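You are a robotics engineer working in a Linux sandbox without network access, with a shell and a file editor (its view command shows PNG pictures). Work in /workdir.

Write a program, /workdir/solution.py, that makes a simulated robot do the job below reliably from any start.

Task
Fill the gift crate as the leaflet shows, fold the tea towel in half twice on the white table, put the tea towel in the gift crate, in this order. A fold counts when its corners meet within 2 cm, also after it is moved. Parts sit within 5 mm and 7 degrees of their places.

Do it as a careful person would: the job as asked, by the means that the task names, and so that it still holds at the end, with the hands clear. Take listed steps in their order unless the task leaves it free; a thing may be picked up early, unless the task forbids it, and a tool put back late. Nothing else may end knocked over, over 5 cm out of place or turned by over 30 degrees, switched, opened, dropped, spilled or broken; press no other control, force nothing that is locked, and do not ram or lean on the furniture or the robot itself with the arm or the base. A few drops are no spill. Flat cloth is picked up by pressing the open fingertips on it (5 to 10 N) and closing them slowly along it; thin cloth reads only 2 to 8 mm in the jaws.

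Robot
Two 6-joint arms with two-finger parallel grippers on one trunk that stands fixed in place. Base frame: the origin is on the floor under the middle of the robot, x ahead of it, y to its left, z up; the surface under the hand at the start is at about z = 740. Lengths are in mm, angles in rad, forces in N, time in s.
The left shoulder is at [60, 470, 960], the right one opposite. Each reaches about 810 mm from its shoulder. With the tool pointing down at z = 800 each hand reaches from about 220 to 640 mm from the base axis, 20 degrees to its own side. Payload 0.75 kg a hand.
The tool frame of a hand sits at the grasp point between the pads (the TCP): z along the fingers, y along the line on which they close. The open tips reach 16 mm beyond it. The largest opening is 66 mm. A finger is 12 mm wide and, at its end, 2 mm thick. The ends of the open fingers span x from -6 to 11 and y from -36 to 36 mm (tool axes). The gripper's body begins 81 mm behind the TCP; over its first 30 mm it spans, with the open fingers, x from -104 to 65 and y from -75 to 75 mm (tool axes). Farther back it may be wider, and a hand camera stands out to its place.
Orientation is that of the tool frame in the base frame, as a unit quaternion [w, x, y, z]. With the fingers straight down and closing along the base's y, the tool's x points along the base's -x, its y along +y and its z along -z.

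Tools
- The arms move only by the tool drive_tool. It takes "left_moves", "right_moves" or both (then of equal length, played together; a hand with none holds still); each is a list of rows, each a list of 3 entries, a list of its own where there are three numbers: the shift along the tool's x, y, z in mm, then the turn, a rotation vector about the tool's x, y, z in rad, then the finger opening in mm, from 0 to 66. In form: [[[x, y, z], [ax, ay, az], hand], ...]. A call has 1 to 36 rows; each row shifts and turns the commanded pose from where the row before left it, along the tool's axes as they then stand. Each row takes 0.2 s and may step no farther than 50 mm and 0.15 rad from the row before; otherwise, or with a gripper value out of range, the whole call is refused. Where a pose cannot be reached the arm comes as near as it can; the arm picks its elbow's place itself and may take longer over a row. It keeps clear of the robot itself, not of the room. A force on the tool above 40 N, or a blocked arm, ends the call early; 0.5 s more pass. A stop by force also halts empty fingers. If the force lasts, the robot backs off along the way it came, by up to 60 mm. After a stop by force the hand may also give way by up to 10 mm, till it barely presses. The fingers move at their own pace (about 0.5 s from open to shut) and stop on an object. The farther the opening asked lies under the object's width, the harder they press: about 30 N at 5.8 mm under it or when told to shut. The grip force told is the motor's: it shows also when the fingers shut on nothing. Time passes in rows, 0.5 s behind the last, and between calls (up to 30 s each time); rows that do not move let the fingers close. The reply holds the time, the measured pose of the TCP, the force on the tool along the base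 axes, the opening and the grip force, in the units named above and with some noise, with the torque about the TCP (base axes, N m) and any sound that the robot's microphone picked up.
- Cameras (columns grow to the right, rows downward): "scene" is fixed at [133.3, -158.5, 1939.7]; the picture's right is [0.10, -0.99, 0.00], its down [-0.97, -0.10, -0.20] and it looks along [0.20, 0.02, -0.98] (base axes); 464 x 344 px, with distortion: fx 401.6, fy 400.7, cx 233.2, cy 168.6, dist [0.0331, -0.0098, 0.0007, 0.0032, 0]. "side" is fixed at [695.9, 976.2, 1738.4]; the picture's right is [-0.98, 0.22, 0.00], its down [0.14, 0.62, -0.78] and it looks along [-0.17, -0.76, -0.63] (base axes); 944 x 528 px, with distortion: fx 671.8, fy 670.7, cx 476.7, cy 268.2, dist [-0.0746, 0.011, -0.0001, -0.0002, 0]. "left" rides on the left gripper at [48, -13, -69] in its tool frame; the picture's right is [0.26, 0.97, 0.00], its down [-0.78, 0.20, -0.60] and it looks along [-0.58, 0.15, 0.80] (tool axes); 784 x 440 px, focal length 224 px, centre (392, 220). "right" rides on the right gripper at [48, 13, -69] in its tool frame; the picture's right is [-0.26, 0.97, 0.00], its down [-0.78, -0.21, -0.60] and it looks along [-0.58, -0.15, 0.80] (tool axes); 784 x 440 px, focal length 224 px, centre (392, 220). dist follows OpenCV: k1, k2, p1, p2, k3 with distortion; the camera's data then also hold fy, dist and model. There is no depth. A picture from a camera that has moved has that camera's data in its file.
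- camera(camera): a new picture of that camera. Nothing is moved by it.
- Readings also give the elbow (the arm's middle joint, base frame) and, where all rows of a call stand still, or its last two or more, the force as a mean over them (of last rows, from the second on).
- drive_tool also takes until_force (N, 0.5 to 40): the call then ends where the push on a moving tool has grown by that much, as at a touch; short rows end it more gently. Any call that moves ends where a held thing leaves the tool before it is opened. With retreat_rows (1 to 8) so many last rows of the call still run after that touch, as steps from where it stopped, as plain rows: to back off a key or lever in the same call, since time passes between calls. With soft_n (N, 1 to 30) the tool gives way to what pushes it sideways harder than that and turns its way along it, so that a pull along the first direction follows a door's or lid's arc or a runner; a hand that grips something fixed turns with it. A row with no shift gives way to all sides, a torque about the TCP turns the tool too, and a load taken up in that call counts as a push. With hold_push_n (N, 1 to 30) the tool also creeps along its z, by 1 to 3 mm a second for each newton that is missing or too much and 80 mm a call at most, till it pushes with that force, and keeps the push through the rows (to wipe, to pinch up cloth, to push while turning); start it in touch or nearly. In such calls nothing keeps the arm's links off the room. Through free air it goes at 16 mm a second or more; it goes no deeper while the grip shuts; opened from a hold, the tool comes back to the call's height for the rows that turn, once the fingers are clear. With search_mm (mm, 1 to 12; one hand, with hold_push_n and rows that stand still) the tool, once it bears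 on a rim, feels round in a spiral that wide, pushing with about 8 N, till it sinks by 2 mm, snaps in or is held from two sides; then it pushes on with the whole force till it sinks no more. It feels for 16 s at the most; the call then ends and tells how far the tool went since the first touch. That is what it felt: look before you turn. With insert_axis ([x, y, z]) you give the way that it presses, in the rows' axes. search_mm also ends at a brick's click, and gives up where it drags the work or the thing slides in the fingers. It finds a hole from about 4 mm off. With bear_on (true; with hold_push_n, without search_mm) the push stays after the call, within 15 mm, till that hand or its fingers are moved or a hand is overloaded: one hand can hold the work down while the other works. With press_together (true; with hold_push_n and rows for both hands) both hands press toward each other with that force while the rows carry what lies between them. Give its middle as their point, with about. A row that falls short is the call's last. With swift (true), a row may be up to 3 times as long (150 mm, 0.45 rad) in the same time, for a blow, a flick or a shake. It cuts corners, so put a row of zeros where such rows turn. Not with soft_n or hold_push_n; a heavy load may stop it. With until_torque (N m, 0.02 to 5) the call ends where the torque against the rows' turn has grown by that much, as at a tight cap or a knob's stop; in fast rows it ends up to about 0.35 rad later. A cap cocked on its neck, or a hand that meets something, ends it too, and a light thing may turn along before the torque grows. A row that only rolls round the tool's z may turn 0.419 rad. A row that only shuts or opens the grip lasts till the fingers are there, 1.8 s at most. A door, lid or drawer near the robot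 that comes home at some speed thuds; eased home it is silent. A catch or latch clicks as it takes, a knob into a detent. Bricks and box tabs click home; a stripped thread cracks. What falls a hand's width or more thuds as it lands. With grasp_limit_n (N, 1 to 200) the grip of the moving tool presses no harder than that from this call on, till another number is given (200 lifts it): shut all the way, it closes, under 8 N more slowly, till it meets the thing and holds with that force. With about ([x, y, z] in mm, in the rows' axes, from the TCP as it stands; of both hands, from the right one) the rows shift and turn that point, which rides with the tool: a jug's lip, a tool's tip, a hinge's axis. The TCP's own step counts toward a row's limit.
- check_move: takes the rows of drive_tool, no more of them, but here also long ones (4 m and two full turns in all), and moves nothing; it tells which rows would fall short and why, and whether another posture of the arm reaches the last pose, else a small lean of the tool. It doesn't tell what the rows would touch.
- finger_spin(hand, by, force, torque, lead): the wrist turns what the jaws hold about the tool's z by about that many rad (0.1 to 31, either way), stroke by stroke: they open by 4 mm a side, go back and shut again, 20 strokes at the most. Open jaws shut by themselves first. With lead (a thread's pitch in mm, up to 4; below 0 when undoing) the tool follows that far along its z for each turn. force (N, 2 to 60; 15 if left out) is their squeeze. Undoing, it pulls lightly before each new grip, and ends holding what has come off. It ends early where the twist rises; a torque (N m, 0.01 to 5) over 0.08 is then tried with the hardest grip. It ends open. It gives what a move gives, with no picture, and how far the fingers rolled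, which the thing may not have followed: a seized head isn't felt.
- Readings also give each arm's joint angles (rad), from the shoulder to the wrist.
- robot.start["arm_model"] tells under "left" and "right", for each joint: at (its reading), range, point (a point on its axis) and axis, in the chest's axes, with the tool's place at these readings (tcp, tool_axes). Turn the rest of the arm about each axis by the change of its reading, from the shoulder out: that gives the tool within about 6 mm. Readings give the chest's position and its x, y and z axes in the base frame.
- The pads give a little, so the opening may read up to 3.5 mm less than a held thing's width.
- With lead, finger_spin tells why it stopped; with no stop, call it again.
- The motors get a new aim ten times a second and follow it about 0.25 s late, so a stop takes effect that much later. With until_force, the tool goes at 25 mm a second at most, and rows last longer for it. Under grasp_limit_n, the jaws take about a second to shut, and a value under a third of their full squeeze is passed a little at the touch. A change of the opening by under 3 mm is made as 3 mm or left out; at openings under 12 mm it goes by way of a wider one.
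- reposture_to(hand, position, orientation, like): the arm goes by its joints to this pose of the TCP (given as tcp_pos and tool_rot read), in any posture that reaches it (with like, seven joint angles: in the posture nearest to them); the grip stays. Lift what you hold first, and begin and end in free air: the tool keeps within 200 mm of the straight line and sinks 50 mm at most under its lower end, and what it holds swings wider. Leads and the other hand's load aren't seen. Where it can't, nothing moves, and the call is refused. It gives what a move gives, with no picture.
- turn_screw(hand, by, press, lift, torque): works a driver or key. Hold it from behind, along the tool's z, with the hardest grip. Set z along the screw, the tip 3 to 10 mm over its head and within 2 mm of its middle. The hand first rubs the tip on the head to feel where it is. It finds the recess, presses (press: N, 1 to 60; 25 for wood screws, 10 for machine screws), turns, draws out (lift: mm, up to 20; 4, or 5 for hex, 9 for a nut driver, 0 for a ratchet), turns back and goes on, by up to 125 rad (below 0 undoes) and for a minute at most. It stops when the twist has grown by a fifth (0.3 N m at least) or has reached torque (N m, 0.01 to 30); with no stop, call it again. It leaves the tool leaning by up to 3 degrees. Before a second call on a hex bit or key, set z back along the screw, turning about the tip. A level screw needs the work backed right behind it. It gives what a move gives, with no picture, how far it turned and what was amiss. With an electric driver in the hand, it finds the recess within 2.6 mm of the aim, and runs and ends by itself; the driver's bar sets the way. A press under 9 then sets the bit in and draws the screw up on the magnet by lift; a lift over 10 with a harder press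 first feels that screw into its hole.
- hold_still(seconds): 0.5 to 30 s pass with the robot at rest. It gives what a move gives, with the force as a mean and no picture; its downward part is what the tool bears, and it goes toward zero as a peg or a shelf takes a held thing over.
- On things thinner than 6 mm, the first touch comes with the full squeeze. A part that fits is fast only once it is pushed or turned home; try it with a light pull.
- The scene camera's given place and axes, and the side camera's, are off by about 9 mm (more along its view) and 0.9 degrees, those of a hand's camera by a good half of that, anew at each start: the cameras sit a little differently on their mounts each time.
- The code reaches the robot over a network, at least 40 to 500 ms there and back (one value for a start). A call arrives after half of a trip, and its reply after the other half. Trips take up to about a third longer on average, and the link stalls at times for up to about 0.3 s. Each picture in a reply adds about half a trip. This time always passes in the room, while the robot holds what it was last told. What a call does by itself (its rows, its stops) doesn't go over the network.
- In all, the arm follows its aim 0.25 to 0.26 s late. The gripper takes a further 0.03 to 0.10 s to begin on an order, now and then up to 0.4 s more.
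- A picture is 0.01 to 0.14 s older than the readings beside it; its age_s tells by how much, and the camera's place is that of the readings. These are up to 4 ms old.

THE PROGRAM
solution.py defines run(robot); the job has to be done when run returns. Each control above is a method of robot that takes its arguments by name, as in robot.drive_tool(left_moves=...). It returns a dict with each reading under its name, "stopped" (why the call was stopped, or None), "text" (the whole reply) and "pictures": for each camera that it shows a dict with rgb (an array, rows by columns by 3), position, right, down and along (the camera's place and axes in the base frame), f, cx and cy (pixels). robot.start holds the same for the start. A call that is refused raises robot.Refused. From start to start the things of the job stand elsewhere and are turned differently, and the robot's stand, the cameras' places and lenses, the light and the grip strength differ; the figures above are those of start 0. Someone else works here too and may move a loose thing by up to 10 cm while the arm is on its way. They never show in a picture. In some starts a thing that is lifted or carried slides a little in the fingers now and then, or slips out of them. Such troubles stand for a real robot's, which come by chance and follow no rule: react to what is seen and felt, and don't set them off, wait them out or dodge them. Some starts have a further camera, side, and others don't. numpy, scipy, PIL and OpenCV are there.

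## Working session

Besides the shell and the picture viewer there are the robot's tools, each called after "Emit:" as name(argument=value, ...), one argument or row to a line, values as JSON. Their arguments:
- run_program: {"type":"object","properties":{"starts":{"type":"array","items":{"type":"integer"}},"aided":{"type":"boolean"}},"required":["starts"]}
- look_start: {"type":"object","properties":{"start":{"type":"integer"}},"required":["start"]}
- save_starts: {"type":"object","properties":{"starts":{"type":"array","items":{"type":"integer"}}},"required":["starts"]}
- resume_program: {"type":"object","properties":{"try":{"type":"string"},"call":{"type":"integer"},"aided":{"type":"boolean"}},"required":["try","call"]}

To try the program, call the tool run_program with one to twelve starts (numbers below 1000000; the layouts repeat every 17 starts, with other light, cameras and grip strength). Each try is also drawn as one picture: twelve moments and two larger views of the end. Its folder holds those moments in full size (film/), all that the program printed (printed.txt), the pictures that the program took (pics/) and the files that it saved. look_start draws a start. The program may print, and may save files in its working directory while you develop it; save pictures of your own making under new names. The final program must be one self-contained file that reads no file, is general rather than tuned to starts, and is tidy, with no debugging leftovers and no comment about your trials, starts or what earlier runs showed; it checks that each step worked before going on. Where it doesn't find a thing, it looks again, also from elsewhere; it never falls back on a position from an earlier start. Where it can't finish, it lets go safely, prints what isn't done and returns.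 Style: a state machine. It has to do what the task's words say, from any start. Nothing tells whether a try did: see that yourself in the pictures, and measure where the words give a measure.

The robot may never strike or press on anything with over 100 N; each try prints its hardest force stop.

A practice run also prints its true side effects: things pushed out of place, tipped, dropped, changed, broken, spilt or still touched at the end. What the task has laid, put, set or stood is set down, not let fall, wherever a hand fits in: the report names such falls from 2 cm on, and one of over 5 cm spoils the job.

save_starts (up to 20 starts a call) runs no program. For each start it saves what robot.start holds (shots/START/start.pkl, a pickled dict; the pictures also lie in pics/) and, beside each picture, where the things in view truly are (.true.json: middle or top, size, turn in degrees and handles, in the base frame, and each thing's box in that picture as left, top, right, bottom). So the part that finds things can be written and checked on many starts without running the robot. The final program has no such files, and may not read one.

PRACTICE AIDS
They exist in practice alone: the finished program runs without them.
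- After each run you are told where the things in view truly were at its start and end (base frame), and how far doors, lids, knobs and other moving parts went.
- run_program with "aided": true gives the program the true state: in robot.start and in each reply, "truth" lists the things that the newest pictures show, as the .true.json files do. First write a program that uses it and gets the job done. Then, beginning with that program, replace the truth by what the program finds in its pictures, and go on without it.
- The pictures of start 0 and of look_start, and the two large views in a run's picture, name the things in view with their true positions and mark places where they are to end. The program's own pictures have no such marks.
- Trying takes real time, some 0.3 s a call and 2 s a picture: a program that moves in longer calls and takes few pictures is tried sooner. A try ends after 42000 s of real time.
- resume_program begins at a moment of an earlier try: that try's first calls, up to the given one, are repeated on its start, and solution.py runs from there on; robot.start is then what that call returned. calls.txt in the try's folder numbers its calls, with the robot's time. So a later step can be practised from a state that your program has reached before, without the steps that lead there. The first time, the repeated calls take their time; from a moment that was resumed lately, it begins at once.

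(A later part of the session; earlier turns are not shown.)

```bash
cd /workdir && cat exp/dev.py && cat d.sh
```

```text
NAMES = {'red jar': 'rhubarb sauce jar', 'purple jar': 'chia jam jar', 'yellow jar': 'maple syrup jar', 'green jar': 'chutney jar', 'divider': 'crate divider', 'spoon': 'jam spoon', 'dipper': 'syrup dipper'}
def g6(g): return np.r_[g[:3], g[3:] / DEG].round(1)
def gs(g): return '%s/%d/w%d' % (apply(g.tool, TIP).round(), round(math.acos(-g.tool[2, 2]) / DEG), g.width)
def err(part, T):
    t = LOG.truth.get(NAMES.get(part.name))
    if not t: return '--'
    return np.r_[apply(T, part.model.high * UP / 2) - t['centre'], wrap(heading(T[:3, 0]) / DEG - t['yaw'], 180) * (part.turns is TWOFOLD), math.acos(min(1, T[2, 2])) / DEG, t['tilt']].round(1)
def seat_err(part):
    t, c = LOG.truth.get(NAMES.get(part.name)), LOG.truth.get('gift crate')
    if not t: return '--'
    C = level(at_height(c['centre'], 740), c['yaw'] * DEG)
    return np.r_[apply(inv(C @ part.home), t['centre']) - part.model.high * UP / 2, wrap(t['yaw'] - c['yaw'], 180), t['tilt']].round(1)
def rel_err(b, part, T):
    t, c = LOG.truth.get(NAMES.get(part.name)), LOG.truth.get('gift crate')
    if not t: return '--'
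    return (apply(inv(b.crate) @ T, part.model.high * UP / 2) - apply(inv(level(at_height(c['centre'], 740), c['yaw'] * DEG)), t['centre'])).round(1)
def own(): return np.array(LOG.truth['tea towel']['own_corners'])
def gaps(): C = own(); return [int(norm(C[i] - C[j])) for i, j in ((0, 3), (1, 2), (0, 1), (2, 3), (0, 2), (1, 3))]
def checkpoint(job):
    "save what is needed to resume"
    b = job.bench
    dbg('==', job.state.name)
    d = dict(state=job.state.name, err=[o.error for o in (b.scene, b.left, b.right)], seat=[a.seat for a in b.arms],
             arm=[(a.command, a.opening, a.aim, a.trim, a.play) for a in b.arms], crate=b.crate if CRATE in b.marks else None,
             fix=list(b.fixtures.values()), crate_place=job.crate_place, heap=b.heap[0][0].parts[0] if b.heap else None, edges=b.edges,
             parts=[dict(p.__dict__, model=None, grips=None, turns=None, arm=p.arm and p.arm.side, grip=p.grip and p.grips.index(p.grip)) for p in b.parts],
             part=job.packer.part and job.packer.part.name,
             folder={k: [tuple(c) for c in v] if k == 'corners' and v else v for k, v in job.folder.__dict__.items() if k not in ('bench', 'left', 'right', 'yaws', 'pinches') and not callable(v)}, pinches={a.side: tuple(y) for a, y in job.folder.pinches.items()}, yaws={a.side: y for a, y in job.folder.yaws.items()})
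    with contextlib.suppress(Exception): _pk.dumps(d); _cps[LOG.n] = d; _pk.dump(_cps, open('cp.pkl', 'wb'))
_cps = {}
def restore(robot, run, n):
    d = _pk.load(open('/workdir/runs/%s/cp.pkl' % run, 'rb'))[n]
    now = robot.start
    first = _pk.load(open('/workdir/shots/0/start.pkl', 'rb'))
    robot.start = first; job = Job(robot); b = job.bench; robot.start = dict(now, pictures=now.get('pictures') or {})
    b.survey = Survey()
    for o, e, s in zip((b.scene, b.left, b.right), d['err'], (SCENE_SPREAD, ARM_SPREAD, ARM_SPREAD)):
        o.error = e; b.survey.register(o, s); b.survey.add([o], lambda x, e=e, s=s: (x - e) / s * 30)
    for a, s, c in zip(b.arms, d['seat'], d['arm']):
        a.read(now if 'left_tcp_pos' in now else robot.hold_still(seconds=0.5)); a.seat = s; a.command, a.opening, a.aim, a.trim, a.play = c
    b.marks[CRATE] = m = b.survey.landmark(d['crate']); b.survey.add([m], lambda e: e / vec(.5, .5, .003))
    b.fixtures = dict(zip((HOLDER, LEAFLET, BLOCK), d['fix'] + [d['parts'][-1]['pose']])); b.heap = [] if d["heap"] is None else [(Solid(d["heap"]), pose())]; b.edges = d['edges']
    for p, q in zip(b.parts, d['parts']):
        p.__dict__.update({k: v for k, v in q.items() if k in ('pose', 'last', 'in_hand', 'packed', 'home')})
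        p.arm = q['arm'] and getattr(b, q['arm']); p.grip = None if q['grip'] is None else p.grips[min(q['grip'], len(p.grips) - 1)]
        if p.name == d['part']: job.packer.part = p
    job.folder.__dict__.update(d['folder']); job.folder.yaws = {getattr(b, k): v for k, v in d['yaws'].items()}
    job.folder.corners = [Corner(*c) for c in d['folder'].get('corners') or []]
    job.folder.pinches = {getattr(b, k): Pinch(*v) for k, v in d.get('pinches', {}).items()}
    for (k, (T, w)), p in zip(sorted(d.get('grips', {}).items()), FLAT_PINCHES):
        job.folder.pinches[getattr(b, k)] = p._replace(point=vec(1, 1, 0) * (6 + w / 2) - p.away * w / 2, opening=w)
    job.state = State[d['state']]; job.crate_place = d.get('crate_place')
    return job
def guarded(f):
    try: f()
    except Exception as e:
        import traceback; dbg(traceback.format_exc()); print(repr(e)[:200])
def auto_restore(robot):
    import glob
    now = robot.start
    for fn in sorted(glob.glob('/workdir/runs/0[2-9]*/cp.pkl')):
        try: cps = _pk.load(open(fn, 'rb'))
        except Exception: continue
        f = open(fn.replace('cp.pkl', 'log.pkl'), 'rb'); last = hit = None
        while True:
            try: n, name, kw, r, t = _pk.load(f)
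            except Exception: break
            last = r if 'left_tcp_pos' in r else last
            if n in cps and abs(last['time_s'] - now.get('time_s', last['time_s'])) < 4:
                if 'left_tcp_pos' not in now: now = robot.start = robot.hold_still(seconds=0.5)
                if all(norm(np.subtract(last[k], now[k])) < 1.2 for k in ('left_tcp_pos', 'right_tcp_pos')):
                    hit = n
        if hit is not None: dbg('restored', fn, hit); job = restore(robot, fn.split('/')[-2], hit); job.bench.look(); return job
FILM = 0
def film(f, paths):
    "play a pinch in pieces, with pictures"
    if FILM and len(paths[0].rows) > 9:
        for k in (-5, -2):
            heads = []
            for p in paths: h = copy.copy(p); h.rows, p.rows = p.rows[:k], p.rows[k:]; heads.append(h)
            f.play(*heads); [f.bench.look(p.arm) for p in paths]; dbg('   film', *[(p.arm.width, tips(p.arm).round(1), round(p.arm.force[2])) for p in paths], *own())
def side_view():
    with contextlib.suppress(Exception): LOG.camera(camera='side')
def more(*a): pass
def portrait(f, four, crate=False):
    "close pictures of the stacked corners"
    b = f.bench
    if not hasattr(LOG, 'n'): return
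    C = own(); middle = at_height(np.mean(LOG.truth['tea towel']['corners'], 0), 745)
    todo = list(zip(b.arms, f.corners))[:2 - four]
    if crate: todo = [(b.right, Corner(at_height(C.mean(0), 750), unit(at_height(middle - C.mean(0), 0))))]
    with contextlib.suppress(Trouble):
        for arm, c in todo:
            for point, h in ((middle, 270), (c.tip + 55 * c.inward, 230), (c.tip + 45 * c.inward, 165))[arm is b.right and not crate:3 - crate]:
                b.go(arm, overhead(arm, point, h), OPEN); b.look(arm); dbg('  portrait', 'crate' if crate else 'F2' if four else 'F1', arm.side, h, c.tip.round(), c.inward)
            b.move(b.aside(arm))
ORDER = [None]
def stack():
    "F1: top minus bottom corner at (left, right); later: L2, L3, L4 minus L1, and the largest gap"
    C = own()
    if len(C) < 4: return ''
    D = np.linalg.norm(C[:, None] - C[None], axis=-1)
    if ORDER[0] is None: return gaps()
    l1, l2, l3, l4 = ORDER[0]; r = lambda v: tuple(int(round(x)) for x in v)
    if D[l1, l4] > 100: return 'left %s right %s' % (r(C[l2] - C[l1]), r(C[l3] - C[l4]))
    return 'L2 %s L3 %s L4 %s max %d' % (r(C[l2] - C[l1]), r(C[l3] - C[l1]), r(C[l4] - C[l1]), D.max())
_first_fold = Folder.first_fold
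def first_fold(self):
    C = own()
    if len(C) == 4:
        o = np.argsort(C[:, 2]); low, high = sorted(o[:2], key=lambda i: -C[i, 1]), sorted(o[2:], key=lambda i: -C[i, 1])
        ORDER[0] = low[0], high[0], high[1], low[1]; dbg('F1 order', *ORDER[0])
    return _first_fold(self)
Folder.first_fold = first_fold
#!/bin/bash
# d.sh RUN [grep -v pattern] : compact debug log
grep -v '^    \|^  File\|Traceback' /workdir/runs/$1*/dbg.txt | sed 's/  */ /g; s/\[ /[/g; s/ \]/]/g; s/-0\. /0 /g; s/\. / /g; s/\.\]/]/g' | sed 's/np.float64//g; s/array//g; s/\.,//g' | grep -v "${2:-XXXX}"
```

```bash
cd /workdir && ./d.sh 053_start210 ' off ' | head -70; cat src/i_towel.py | sed -n 1,400p
```

```text
[0 0s] == SURVEY
[4 5s] places [1.7 -10.9] [-1.4 -6.8] [-2.6 -10.7] [-4.8 -8.8] [-2.2 -7.3] [-0.9 -14] [-1.3 -14.1] [262 487] [691.55 111.68] [449.84 144.08 740]
[6 7s] search None 0.57 [610.66 -391.39 742.79]
[6 7s] crate 177 [0.57, 0.55, 0.56, 0.76] [18.7 -26.4 2.8 0.1 0.4 1.6]
[8 10s] acquire right 0.76 138 0.92 [0 -0.1 0.3 3.9 -0.8 0]
[8 10s] crate 138 [0.75, 0.51, 0.49, 0.92] [0 -0.1 0.3 3.9 -0.8 0]
[10 13s] crate 84 [0.44, 0.39, 0.45, 0.83] [-0.3 -0.3 -1.1 0.2 -0.2 0.1]
[12 14s] crate 96 [0.52, 0.55, 0.53, 0.85] [-0.6 -0.7 0.1 0 -0.1 0.1]
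[14 17s] crate 102 [0.65, 0.47, 0.41, 0.89] [0.2 0.4 0.4 0 0.1 -0]
[16 19s] crate 71 [0.49, 0.46, 0.36, 0.78] [0.4 0.2 0.8 0 -0.1 -0.1]
[19 23s] acquire left 0.68 61 0.74 [1 0.3 -10.9 -0.5 1.1 0.2]
[19 23s] rec left wood 7 66 0.78 [-0.2 -3 7.6 0.9 -1.7 0]
[21 26s] rec left wood 2 61 0.87 [-1.4 -8.4 2.5 3.1 -1.6 -0.2]
[21 26s] rec left wood 7 63 0.76 [0.5 0.6 0.3 -0.2 -0.3 -0.1]
[21 26s] rec left purple 2 4 0.0 [0 0 0 0 0 0]
[23 29s] rec left wood 12 113 0.65 [3 -5.8 0.8 0.3 0.2 -0.1]
[23 29s] rec left wood 4 29 0.51 [5.2 -0.4 -1.1 1.3 -0.2 -0.9]
[23 29s] rec left red 2 34 0.85 [-0.6 -2 -0.1 0.3 0.1 -0.1]
[23 29s] rec left purple 2 34 0.93 [2.2 0.2 1.3 0.1 0.5 0]
[23 29s] rec left green 2 34 0.96 [0.5 -2 -0.5 0.1 0.2 -0.1]
[25 31s] rec left wood 12 128 0.68 [1.2 -3.5 -2 0.3 -0.2 -0.2]
[25 31s] rec left wood 2 11 0.7 [1.2 1.7 -5.4 0.1 -0.2 -0.1]
[25 31s] rec left wood 7 4 0.0 [2 5.4 -0.7 1 0.4 0.4]
[25 31s] rec left wood 4 38 0.83 [-3.2 -1.5 3 0.5 0 -0.1]
[25 31s] rec left purple 2 15 0.95 [1.1 -0.1 -0.8 0.1 0.3 -0]
[25 31s] rec left yellow 2 34 0.91 [0.6 -1.1 0.2 0.2 0.2 -0.1]
[25 31s] rec left green 2 34 0.95 [0.5 -2.1 -0.8 0.3 0.2 -0.1]
[25 31s] places [0.1 -2.1] [-1.6 -2.1] [-0.8 -3.5] [-3.2 -3.7] [-1.9 -2.4] [0.9 -3.3] [0.8 -3.5] [262 496] [693.67 118.77] [450.19 151.1 740]
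[25 31s] == NEXT_PART
[25 31s] == MAKE_ROOM
[27 34s] follow [1.6 0 -4.4 0 0 0.1]
[27 34s] site [302 20 740] 290.72 -204.74
[27 34s] == LIFT_TOWEL
[31 39s] aim ('left', ([339 164 743]), -131, 21)
[34 51s] pressed (7.7, 8.7, ([3 -1 -0]), 11) [573 125 741] [517 190 741] [318 153 755] [428 215 773]
[35 53s] STOP stopped in row 2 (left hand): the held thing left the tool; the commanded pose is now the measured one
[38 55s] lifted [2.9] [574 126 741] [517 190 741] [324 146 786] [423 216 766]
[39 58s] drew [2.9] [460 152 967] | [575 127 741] [517 190 741] [437 135 971] [458 210 805]
[39 58s] == TAKE_DIAGONAL
[40 62s] drew [2.6] [355 55 1345] | [328 43 901] [335 35 981] [357 42 1370] [320 38 1153]
[48 71s] lowest [335 48 933] 15.21 true [-8 -9 -28]
[49 74s] drew [2.9] [356 55 1345] | [376 107 913] [349 26 979] [336 34 1342] [326 71 1157]
[57 82s] lowest [348 111 936] 5.91 true [16 6 -22]
[60 87s] caught 1.2 [339 140 915] [324 94 983] [336 35 1337] [305 81 1161]
[61 90s] drew [2.9, 1.2] [358 249 1076] [359 -147 1067] | [351 -151 1063] [406 -14 855] [338 229 1061] [325 209 915]
[64 93s] stretch 449.9 [1 2 5 11] [2.8 -5.4 0.2] [4.5 4.8 -0.2] [344 -168 1070] [381 8 872] [338 251 1061] [308 188 942]
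[64 93s] == TAKE_EDGE
[65 95s] drew [2.9, 1.2] [301 324 1033] [299 -109 1026] | [288 -104 1027] [328 58 820] [283 301 1016] [261 252 884]
[66 98s] drew [2.9, 1.2] [201 325 1026] [190 -111 1022] | [178 -107 1023] [219 54 815] [180 303 1013] [158 251 883]
[67 100s] drew [2.9, 1.2] [203 324 941] [191 -110 938] | [179 -106 938] [227 55 726] [181 303 929] [159 253 834]
[68 104s] drew [2.6, 1.2] [499 319 843] [495 -107 835] | [485 -103 833] [351 79 750] [475 302 827] [395 260 741]
[69 104s] laid 195.3 97.29 -59.0
[70 106s] drew [2.6, 1.2] [501 191 793] [495 -107 832] | [487 -106 830] [349 63 750] [476 177 780] [402 235 741]
[73 110s] corner left True [345 57] 1 8 true [4 4 10]
[73 110s] aim ('left', ([378 57 743]), -44, 14)
[77 122s] pressed (3.6, 5.5, ([4 0 -1]), 14) [484 -105 827] [359 64 749] [485 172 772] [397 229 741]
[80 126s] lifted [1.9] [484 -105 826] [354 64 778] [480 168 773] [390 224 741]
[81 130s] drew [1.9, 1.2] [401 124 1156] [400 -81 1146] | [394 -73 1143] [389 150 1147] [358 161 789] [485 47 809]
[84 133s] stretch 260.14 [0 2 4 10] [3.8 -6.3 2.5] [3.9 6.8 2.9] [391 -94 1147] [380 173 1149] [391 150 787] [455 -101 825]
[84 133s] == SPREAD
[85 135s] drew [1.9, 1.2] [299 146 1166] [299 -103 1158] | [295 -90 1158] [283 169 1161] [263 164 798] [309 -97 824]
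[86 138s] drew [1.9, 1.2] [190 146 1160] [191 -105 1153] | [186 -93 1153] [175 169 1159] [194 163 791] [256 -97 823]
[87 140s] drew [1.9, 1.2] [191 145 1076] [189 -105 1067] | [185 -93 1067] [176 168 1075] [193 166 707] [219 -96 734]
[88 145s] drew [1.9, 1.2] [581 144 925] [577 -102 912] | [573 -86 912] [564 166 921] [304 157 741] [366 -124 741]
[89 145s] laid 278.0 175.36 -17.0
[89 145s] corner None True [315 157] -40 9 true [-6 0 1]
[89 145s] corner None True [366 -113] 49 9 true [8 -11 1]
[89 145s] TROUBLE SPREAD the hands cannot get there
[92 145s] == RESCUE_TOWEL
[93 153s] STOP stopped in row 26 (right hand): the held thing left the tool; the commanded pose is now the measured one


# --------------------------------------------------------------------------
# The tea towel. It is lifted by its corners so that its own weight straightens it.
# --------------------------------------------------------------------------

TOWEL_WIDTH, TOWEL_LENGTH = 300.0, 420.0
DIAGONAL = math.hypot(TOWEL_WIDTH, TOWEL_LENGTH)
NIP = vec(8, 0, 16.5)  # where the fingertips hold cloth, in the tool frame
AJAR = 36.0  # the usual opening before a pinch
CLOTH = 1.1  # the least opening that cloth gives

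Corner = collections.namedtuple("Corner", "tip inward blunt", defaults=[0.0])
# The fingers meet at `point`. One of them may stand there from the start, while the other begins
# in the direction `away` from it, and `drop` lower: on the bare table, to push several layers up.
Pinch = collections.namedtuple("Pinch", "point yaws opening away drop thickest", defaults=[vec(0, 0, 0), 0.0, OPEN])
# Pinches of the left and the right hand, given along the two edges of a corner.
FLAT_PINCHES = Pinch(vec(21, 45, 0), [0], AJAR, -EY), Pinch(vec(45, 21, 0), [math.pi / 2], AJAR, -EX)
DOUBLE_PINCHES = Pinch(vec(28, 40, 0), [0], 52, -EY, 1.6, 5.5), Pinch(vec(40, 30, 0), [math.pi / 2], 52, -EX, 1.6, 6.5)
FOURFOLD_BITE = 48.0


def tips(arm):
    return apply(arm.pose, NIP)


def tips_at(point, R):
    return pose(point - R @ NIP, R)


def opened(T, pinch, opening):
    """The pose of a hand at an opening, if its fingers meet at T."""
    away, point = np.sign(T[:3, 1] @ pinch.away) * T[:3, 1], apply(T, NIP)
    roll = rot(pinch.drop / max(opening, 18) * np.cross(UP, away))
    return tips_at(point + roll @ away * max(opening, 4) / 2, roll @ T[:3, :3])


def slanted(T, away):
    """The pose from which a corner that dangles from the fingers comes down on T pointing `away`."""
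    return tips_at(apply(T, NIP) + 7 * away + 8 * UP, rot(0.5 * np.cross(away, UP)) @ T[:3, :3])


def push(arm, T, force, slide):
    """How far beyond T to send a soft arm, so that it presses straight down while it slides.

    It is softer the farther it reaches, and digs in when it slides outward.
    """
    back = at_height(arm.shoulder - T[:3, 3], 0)
    depth = force * (norm(back) / 480) ** 2 * (1 + 0.5 * unit(back) @ slide / max(norm(slide), 1))
    return max(depth, 3) * (0.57 * unit(back) - UP)


def mirrored(pinch):
    """The same pinch of a corner that lies the other side up."""
    return pinch._replace(point=pinch.point[[1, 0, 2]], yaws=np.subtract(math.pi / 2, pinch.yaws), away=pinch.away[[1, 0, 2]])


def at_corner(corner, pinch):
    yaw = heading(corner.inward) - math.pi / 4
    return pinch._replace(point=apply(level(corner.tip, yaw), pinch.point), yaws=np.add(pinch.yaws, yaw),
                          away=rot(yaw * UP) @ pinch.away)


def crossing(lines):
    """The point nearest to some lines, each given by two points, and how far the farthest passes from it."""
    across = [np.eye(3) - np.outer(unit(b - a), unit(b - a)) for a, b in lines]
    point = np.linalg.lstsq(sum(across), sum(M @ a for M, (a, _) in zip(across, lines)), rcond=None)[0]
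    return point, max(norm(M @ (point - a)) for M, (a, _) in zip(across, lines))


def corner_of(points, outward):
    """The corner of a patch that lies farthest in a direction: the tightest right angle around it."""
    tip = points[(points @ outward).argmax()]
    close = points[np.linalg.norm(points - tip, axis=1) < 60] - tip
    wedges = []
    for angle in heading(-close.mean(0)) + np.linspace(-0.5, 0.5, 41):
        normals = np.array([toward(angle - math.pi / 4), toward(angle + math.pi / 4)])
        apex = (close @ normals.T).max(0) @ normals
        wedges.append((norm(apex) + 5 * norm(toward(angle) + unit(close.mean(0))), apex, -toward(angle)))
    _, apex, inward = cheapest(wedges)
    return Corner(at_height(tip + apex * min(1, 6 / (norm(apex) + 1e-6)), TABLE), inward, norm(apex))


def squared(left, right):
    """The two corners of an edge, each pointing as that edge demands."""
    along = unit(left.tip - right.tip)
    across = np.cross(along, UP) * np.sign(left.inward[0] + right.inward[0])
    return [corner._replace(inward=unit(across - side * along)) for corner, side in ((left, 1), (right, -1))]


def edge(middle, width, facing=1):
    """The left and right corner of an edge that faces the robot, or with `facing` -1 away from it."""
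    return [Corner(middle + side * width / 2 * EY, unit((facing, -side, 0))) for side in (1, -1)]


def lie_flat(corners):
    """Whether the corners of a short edge are sharp and as far apart as they should be."""
    return abs(norm(corners[0].tip - corners[1].tip) - TOWEL_WIDTH) < 22 and max(corner.blunt for corner in corners) < 19


def glide(paths, goals, step):
    """Extend paths in step with each other: the fingertips go straight while the wrists turn evenly."""
    rows = math.ceil(max(norm(gap(path.end, goals[path.arm]) * (1, 1, 1, 150, 150, 150)) for path in paths) / step + 0.01)
    return [path.glide(goals[path.arm], NIP, rows) for path in paths]


class Hands:
    """The two hands as they deal with cloth."""

    def __init__(self, bench):
        self.bench = bench
        self.left, self.right = bench.arms
        self.yaws = {}  # for each hand that holds the towel, how it is turned

    def obstacles(self):
        return [(ROOM, pose(-20 * UP)), (STAND, pose())] + self.bench.things()

    def hold_poses(self, arm, point, yaw, before, steady=None):
        """(cost, pose) for the ways to hold the fingertips at a point, if need be with a `steady` lean."""
        way = heading(point - arm.shoulder)
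        for lean, to, turn in itertools.product(np.arange(0, 1.45, 0.12), (way, way - 0.5, way + 0.5, yaw), (0, -0.4, 0.4)):
            T = tips_at(point, downward(yaw + turn, lean, to))
            tilt = abs(lean - 0.35) if steady is None else 8 * norm(T[:3, 2] - downward(yaw, steady)[:, 2])
            yield arm.strain(T) + tilt + 5 * abs(turn) + 2 * norm(gap(before, T)[3:]), T

    def pinch_poses(self, arm, pinch):
        """(cost, pose) for the ways to have the fingertips meet on the table, best at one of the pinch's yaws."""
        layers = max(pinch.drop, 0)
        for yaw, turn, lean in itertools.product(pinch.yaws, np.arange(-3, 4) * 0.2, np.arange(-0.36, 1, 0.12)):
            T = tips_at(pinch.point + (2 + layers / 2 + max(3 * lean, -9 * lean)) * UP, downward(yaw + turn, lean))
            above = shifted(opened(T, pinch, pinch.opening), 50 * UP)
            yield arm.strain(T) + arm.strain(above) / 3 + abs(lean - 0.4) + (layers + 3 * (lean < 0.1)) * abs(lean - 0.12) + 8 * turn ** 2, T

    def choose(self, offers, before=None, opening=AJAR):
        """One pose from each arm's offers: the cheapest that keep clear of the room and of the other hand.

        The hands also keep clear of each other on their way from the poses `before`.
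        """
        shape = hand(opening)
        obstacles = self.obstacles() + [(shape, shifted(arm.pose, -sink * UP))
                                        for arm in self.bench.arms if arm not in offers for sink in (0, 30, 60)]
        ranked = [sorted((option for option in offer if option[0] < math.inf), key=lambda option: option[0])
                  for offer in offers.values()]
        clear = [itertools.islice((option for option in options if clearance(shape, option[1], obstacles, 13) > 12), 40)
                 for options in ranked]

        def apart(poses, share=0.0):
            first, *others = [nudged(T, share * gap(T, earlier)) for T, earlier in zip(poses, before or poses)]
            return clearance(shape, first, [(shape, T) for T in others])
        for choice in sorted(itertools.product(*clear), key=lambda choice: sum(cost for cost, _ in choice)):
            poses = [T for _, T in choice]
            if apart(poses) > 24 and min(apart(poses, 0.35), apart(poses, 0.65)) > 12:
                return dict(zip(offers, poses))
        raise Trouble("the hands cannot get there")

    def play(self, *paths):
        """Cloth that shifts in the fingers may stop a call, so go on for as long as they still feel it."""
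        for _ in range(8):
            stopped = self.bench.run(*paths)
            if any(arm.width < CLOTH for arm in self.yaws):
                raise Trouble("it has left the fingers")
            if not stopped:
                return
            if "left the tool" not in stopped:
                break
        raise Trouble(stopped)

    def draw(self, *stops, step=28.0, rest=0, steady=None):
        """Take the hands that hold the towel through stops, each a point for every such hand, the left first."""
        paths = [Path(arm) for arm in self.bench.arms if arm in self.yaws]
        for points in stops:
            begins = [apply(path.end, NIP) for path in paths]
            turns = [wrap(self.yaws[path.arm] + path.arm.outward * 0.7) - wrap(tool_yaw(path.end) + path.arm.outward * 0.7)
                     for path in paths]
            legs = math.ceil(max(*map(norm, np.subtract(points, begins) / 150), *map(abs, turns)) + 0.01)
            for left in np.linspace(1, 0, legs + 1)[1:]:
                offers = {path.arm: self.hold_poses(path.arm, point + left * (begin - point),
                                                    self.yaws[path.arm] - left * turn, path.end, steady)
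                          for path, point, begin, turn in zip(paths, points, begins, turns)}
                glide(paths, self.choose(offers, [path.end for path in paths]), step)
        self.play(*(path.wait(rest) for path in paths))
        dbg('  drew', [path.arm.width for path in paths], *[tips(path.arm).round() for path in paths], '|', *own())  # DEV

    def aim(self, pinches):
        """For each arm, the pose at which its fingers meet in a pinch."""
        goals = self.choose({arm: self.pinch_poses(arm, pinch) for arm, pinch in pinches.items()})
        dbg('  aim', *[(arm.side, apply(T, NIP).round(), round(tool_yaw(T) / DEG), round(math.acos(-T[2, 2]) / DEG)) for arm, T in goals.items()])  # DEV
        return goals

    def hover(self, poses, height=20.0, step=16.0):
        self.play(*glide([Path(arm) for arm in poses], {arm: shifted(T, height * UP) for arm, T in poses.items()}, step))

    def pressing(self, steps, force, approaches=None):
        """Come close to the cloth. Gives paths that press the fingertips on it and go through (pose, opening) steps."""
        self.hover({arm: stops[0][0] for arm, stops in steps.items()} | (approaches or {}))
        self.bench.settle(*steps, tries=1)
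        paths = []
        for arm, stops in steps.items():
            poses = [T for T, _ in stops]
            pushes = [push(arm, T, force, slide) for T, slide in zip(poses, np.gradient([apply(T, NIP) for T in poses], axis=0))]
            paths.append(Path(arm).line(poses[0], 5).by(pushes[0], 5))
            for i, (T, opening) in enumerate(stops[1:], 1):
                paths[-1].open(opening).add(shifted(T, pushes[i] - i / len(stops) * UP))
        return paths

    def pinch(self, pinches, force=9.0):
        """Pinch the cloth up. The hands that catch it are noted in `yaws`."""
        goals = self.aim(pinches)
        steps = {arm: [(opened(goals[arm], pinch, opening), opening) for opening in (*np.arange(pinch.opening, 13, -4), 0)]
                 for arm, pinch in pinches.items()}
        for arm, ((T, opening), *_) in reversed(steps.items()):
            self.bench.go(arm, shifted(T, 55 * UP), opening)
        paths = self.pressing(steps, force)
        with contextlib.suppress(Trouble):  # thick cloth may push back too hard
            self.play(*paths)
        dbg('  pressed', *[(arm.width, arm.grasp, (tips(arm) - apply(T, NIP)).round(), round(arm.force[2])) for arm, T in goals.items()], *own())  # DEV
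        # Fingers that the table has held back shut fully only on a new order.
        self.play(*(Path(arm).open(0).line(T, 10).open(4).wait(1).open(0).wait(1) for arm, T in goals.items()))
        for roll in (0.3, -0.3, 0.45):  # a crease that stands across the jaws props them open until it is tipped over
            propped = {arm: T for arm, T in goals.items() if arm.width > pinches[arm].thickest}
            if propped: [self.bench.look(arm) for arm in propped]; dbg('  propped', roll, [arm.width for arm in goals])  # DEV
            self.play(*(Path(arm).open(arm.width + 10).wait(1).line(tips_at(apply(T, NIP) + UP, T[:3, :3] @ rot(roll * EX)), 20)
                        .open(0).wait(1).line(T, 20) for arm, T in propped.items()))
        self.play(*(Path(arm).by(30 * UP, 10) for arm in goals))
        self.yaws.update({arm: tool_yaw(T) for arm, T in goals.items() if arm.width > CLOTH})
        [self.bench.look(arm) for arm in goals]; dbg('  lifted', [arm.width for arm in goals], *own())  # DEV

    def unpinch(self, pinches, dangling=False):
        """Set the cloth down and open the fingers: the inner one holds it, the outer one brushes the pinch flat."""
        goals = {arm: shifted(T, UP) for arm, T in self.aim(pinches).items()}
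        approaches = {arm: slanted(T, pinches[arm].away) for arm, T in goals.items() if dangling}
        paths = self.pressing({arm: [(opened(goals[arm], pinch._replace(drop=-1), opening), opening)
                                     for opening in (0, *np.arange(14, pinch.opening + 4, 5))]
                               for arm, pinch in pinches.items()}, 3.0,
                              {arm: T for arm, T in approaches.items() if arm.strain(shifted(T, 20 * UP)) < math.inf})
        self.yaws = {}
        self.play(*paths)
        [self.bench.look(arm) for arm in goals]; dbg('  opened', *[g6(gap(arm.goal, arm.pose)) for arm in goals], *own(), gaps())  # DEV
        self.play(*(Path(arm).by(24 * UP, 8).by(-50 * arm.goal[:3, 2], 25) for arm in goals))
        [self.bench.look(arm) for arm in goals]  # DEV

    def release(self, *arms):
        self.yaws = {arm: yaw for arm, yaw in self.yaws.items() if arm not in arms}
        away = {arm: unit(UP - 2 * arm.goal[:3, 2]) for arm in arms}
        self.play(*(Path(arm).open(AJAR).wait(1).by(24 * away[arm], 8).by(45 * away[arm], 25) for arm in arms))

    def pat(self, walks):
        """Chase the slack out of the cloth: each hand presses its shut fingertips on some points in turn."""
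        paths = []
        for arm, points in walks.items():
            poses = [tips_at(point + 4 * UP, arm.goal[:3, :3]) for point in points]
            paths.append(Path(arm).open(0).wait(2).line(pose(at_height(poses[0][:3, 3], arm.goal[2, 3]), arm.goal[:3, :3]), rows=4))
            paths[-1].line(shifted(poses[0], 10 * UP), rows=4)
            for T in poses:
                paths[-1].add(shifted(T, 10 * UP)).add(shifted(T, push(arm, T, 4, 0 * UP))).wait(1).add(shifted(T, 12 * UP))
        self.play(*(path.by(45 * UP, 15) for path in paths))
        [self.bench.look(arm) for arm in walks]; dbg('  patted', *[arm.width for arm in walks], *own(), stack())  # DEV

    def shove(self, places, spots):
        """Slide the flat towel through some places, with each hand's fingertips pressed on a spot of it."""
        track = places[:1]
        for place in places[1:]:
            begin, way = track[-1], gap(track[-1], place)
            rows = math.ceil(norm(way * (1, 1, 1, 0, 0, 130)) / 11)
            track += [nudged(begin, way * (i + 1) / rows) for i in range(rows)]

        def touching(arm, place, spot, yaw):
            point = apply(place, spot)
            reach = at_height(point - arm.shoulder, 0)
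            lean = (0.12 + 0.75 * ramp(norm(reach), 470, 730)) * unit(reach) - 0.3 * ramp(point[0], 310, 240) * EX
            return tips_at(point, downward(heading(place[:3, 0]) + yaw, norm(lean), heading(lean)))

        def tours(arm, spot):
            for yaw in np.arange(16) * math.pi / 8:
                poses = [touching(arm, place, spot, yaw) for place in track]
                strain = max(map(arm.strain, poses))
                if strain < math.inf and all(clearance(hand(0), T, self.obstacles()) > 14 for T in poses):
                    yield strain, poses
        for (_, left), (_, right) in sorted(itertools.product(*map(tours, self.bench.arms, spots)),
                                            key=lambda pair: pair[0][0] + pair[1][0]):
            if all(clearance(hand(0), A, [(hand(0), B)]) > 24 for A, B in zip(left, right)):
                break
        else:
            raise Trouble("the hands cannot get there")
        steps = {self.left: [(T, 0) for T in left], self.right: [(T, 0) for T in right]}
        dbg('  shove', *[max(arm.strain(T) for T, _ in steps[arm]) for arm in steps], min(clearance(hand(0), A, [(hand(0), B)], 60) for (A, _), (B, _) in zip(*steps.values())))  # DEV
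        for arm, stops in steps.items():
            self.bench.go(arm, shifted(stops[0][0], 55 * UP), 0)
        self.play(*(path.line(steps[path.arm][-1][0], 10).by(50 * UP, 12) for path in self.pressing(steps, 4.0)))
        dbg('SHOVED', *own(), stack())  # DEV

    def stretch(self, most):
        """Move the hands apart until the cloth holds them back, or are `most` apart. Gives the length between them."""
        def apart(poses):
            return apply(poses[0], NIP) - apply(poses[1], NIP)
        lags = []
        while True:
            told = apart([arm.goal for arm in self.bench.arms])
            span = norm(apart([arm.pose for arm in self.bench.arms]))
            lags.append(norm(told) - span)
            if norm(told) > most - 5 or lags[-1] > min(lags) + 10:
                dbg('  stretch', span, np.round(lags), self.left.force, self.right.force, *own())  # DEV
                return span
            more = min(22, most - norm(told)) / 2
            self.play(*(Path(arm).by(arm.outward * more * unit(told)) for arm in self.bench.arms))

    def facing(self, arm, point, distance, aside, lean):
        """A pose with the fingertips some way before a point in the air, about `aside` from the arm's own way."""
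        offers = []
        for turn, more in itertools.product((0, -0.2, 0.2, -0.4, 0.4), (0, -0.15, 0.15, -0.3, 0.3)):
            way = heading(point - arm.shoulder) - arm.outward * aside + turn
            T = tips_at(point - distance * toward(way), downward(way, lean + more))
            offers.append((arm.strain(T) + 5 * abs(turn) + 5 * abs(more), T))
        return self.choose({arm: offers})[arm]

    def lowest_in(self, arm, guess):
        """The eye of a hand's camera, and the point beside a guess in whose line the towel's lowest corner hangs, or None."""
        view = self.bench.look(arm)
        rows, columns = np.nonzero(self.bench.towel_pixels(view))
        points = view.on_plane(np.c_[columns, rows], guess, at_height(guess - view.eye, 0))
        points = points[np.linalg.norm((points - guess)[:, :2], axis=1) < 150]
        if len(points) < 100:
            return None
        return view.eye, points[np.linalg.norm(points - points[points[:, 2].argmin()], axis=1) < 32].mean(0)

    def catch(self, holder, taker):
        """Take the lowest corner of the hanging towel, found from three sides. Tells whether that worked; None if it is too high."""
        bench, sights = self.bench, []
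        point = at_height(tips(holder), TABLE + 170)
        for distance, rise, aside, lean in ((170, -20, 0, 0.8), (120, -50, -0.55, 0.8), (120, -50, 0.55, 0.8), (60, -8, 0.55, 1.2)):
            bench.go(taker, self.facing(taker, point + rise * UP, distance, aside, lean), OPEN)
            sights.append(self.lowest_in(taker, point))
            if sights[-1] is None:
                return None if len(sights) == 1 else False
            point, miss = crossing(sights[-3:]) if len(sights) > 1 else (sights[0][1], 0)
            if norm((point - tips(holder))[:2]) > 150 or point[2] < TABLE + 60:
                return False
            if len(sights) == 1 and point[2] > TABLE + 260:
                return None
        dbg('  lowest', point.round(), miss, 'true', (min(own(), key=lambda c: c[2]) - point).round())  # DEV
        T = backed(tips_at(point, taker.goal[:3, :3]), -12)
        if miss > 15 or taker.strain(T) == math.inf:
            return False
        self.play(Path(taker).line(T, 15))
        bench.settle(taker, within=3, tries=1)
        self.play(Path(taker).open(0).wait(1))
        bench.look(taker); dbg('  caught', taker.width, *own())  # DEV
        if taker.width < CLOTH:
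            self.play(Path(taker).open(OPEN).line(backed(T, 80), 30))
            return False
        self.yaws[taker] = tool_yaw(T)
        return True


class Folder(Hands):
    def __init__(self, bench):
        super().__init__(bench)
        self.site = None  # the middle of the line on which the corners are to lie, along the table's near edge
        self.swaps = self.flips = self.hangs = 0  # how often it has changed hands, changed ends and been hung up again
        self.span = None  # the length of cloth between the hands
        self.corners = None  # the two near corners of the towel where it lies, the left first
        self.pinches = {}  # for each hand that has pinched a flat corner, how
        self.leading = None  # the way from the folded towel's middle to the edge that is held

    def abreast(self, x, y, height, apart=None):
        return [self.site + (x, y + side * (apart or self.span) / 2, height) for side in (1, -1)]

    def farthest(self, x, y):
        """How far, up to x, both hands can go beyond the site."""
        x = min(x, 580 - self.site[0])
        while max(norm((point - arm.shoulder)[:2]) for arm, point in zip(self.bench.arms, self.abreast(x, y, 0))) > 700:
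            x -= 10
        return x

    def patch(self, view):
        points = self.bench.towel_points(view)
        if len(points) < 300:
            raise Trouble("the towel is not to be seen")
        return points

    def corner_in(self, view, expected, reach=110.0):
        """The corner that a view shows near an expected one, and whether all around its tip is in sight."""
        points = self.bench.towel_points(view, near(pose(expected.tip), reach + 12), 1.0)
        if len(points) < 300:
            return expected, False
        found = corner_of(points, -expected.inward)
        around = found.tip + [6 * toward(angle) for angle in range(6)]
        clear = view.shows(around).all() and abs(found.tip - expected.tip).max() < reach
        blur = 1.3 * norm(found.tip - view.eye) / view.focal[0]
        found = found._replace(tip=found.tip + blur * found.inward)
        dbg('  corner', view.arm and view.arm.side, clear, found.tip[:2].round(), round(heading(found.inward) / DEG), round(found.blunt), 'true', (min(own(), key=lambda c: norm(c - found.tip)) - found.tip).round())  # DEV
        return found, clear

    def find_corner(self, arm, corner, reach=110.0):
        """Look closely for the corner that is expected to lie like this one."""
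        seen = corner
        for distance in (200, 300, 220):
            view = self.bench.peek(arm, seen.tip, distance, lean=0.2)
            seen, clear = self.corner_in(view, Corner(seen.tip, corner.inward), reach)
            if clear:
```

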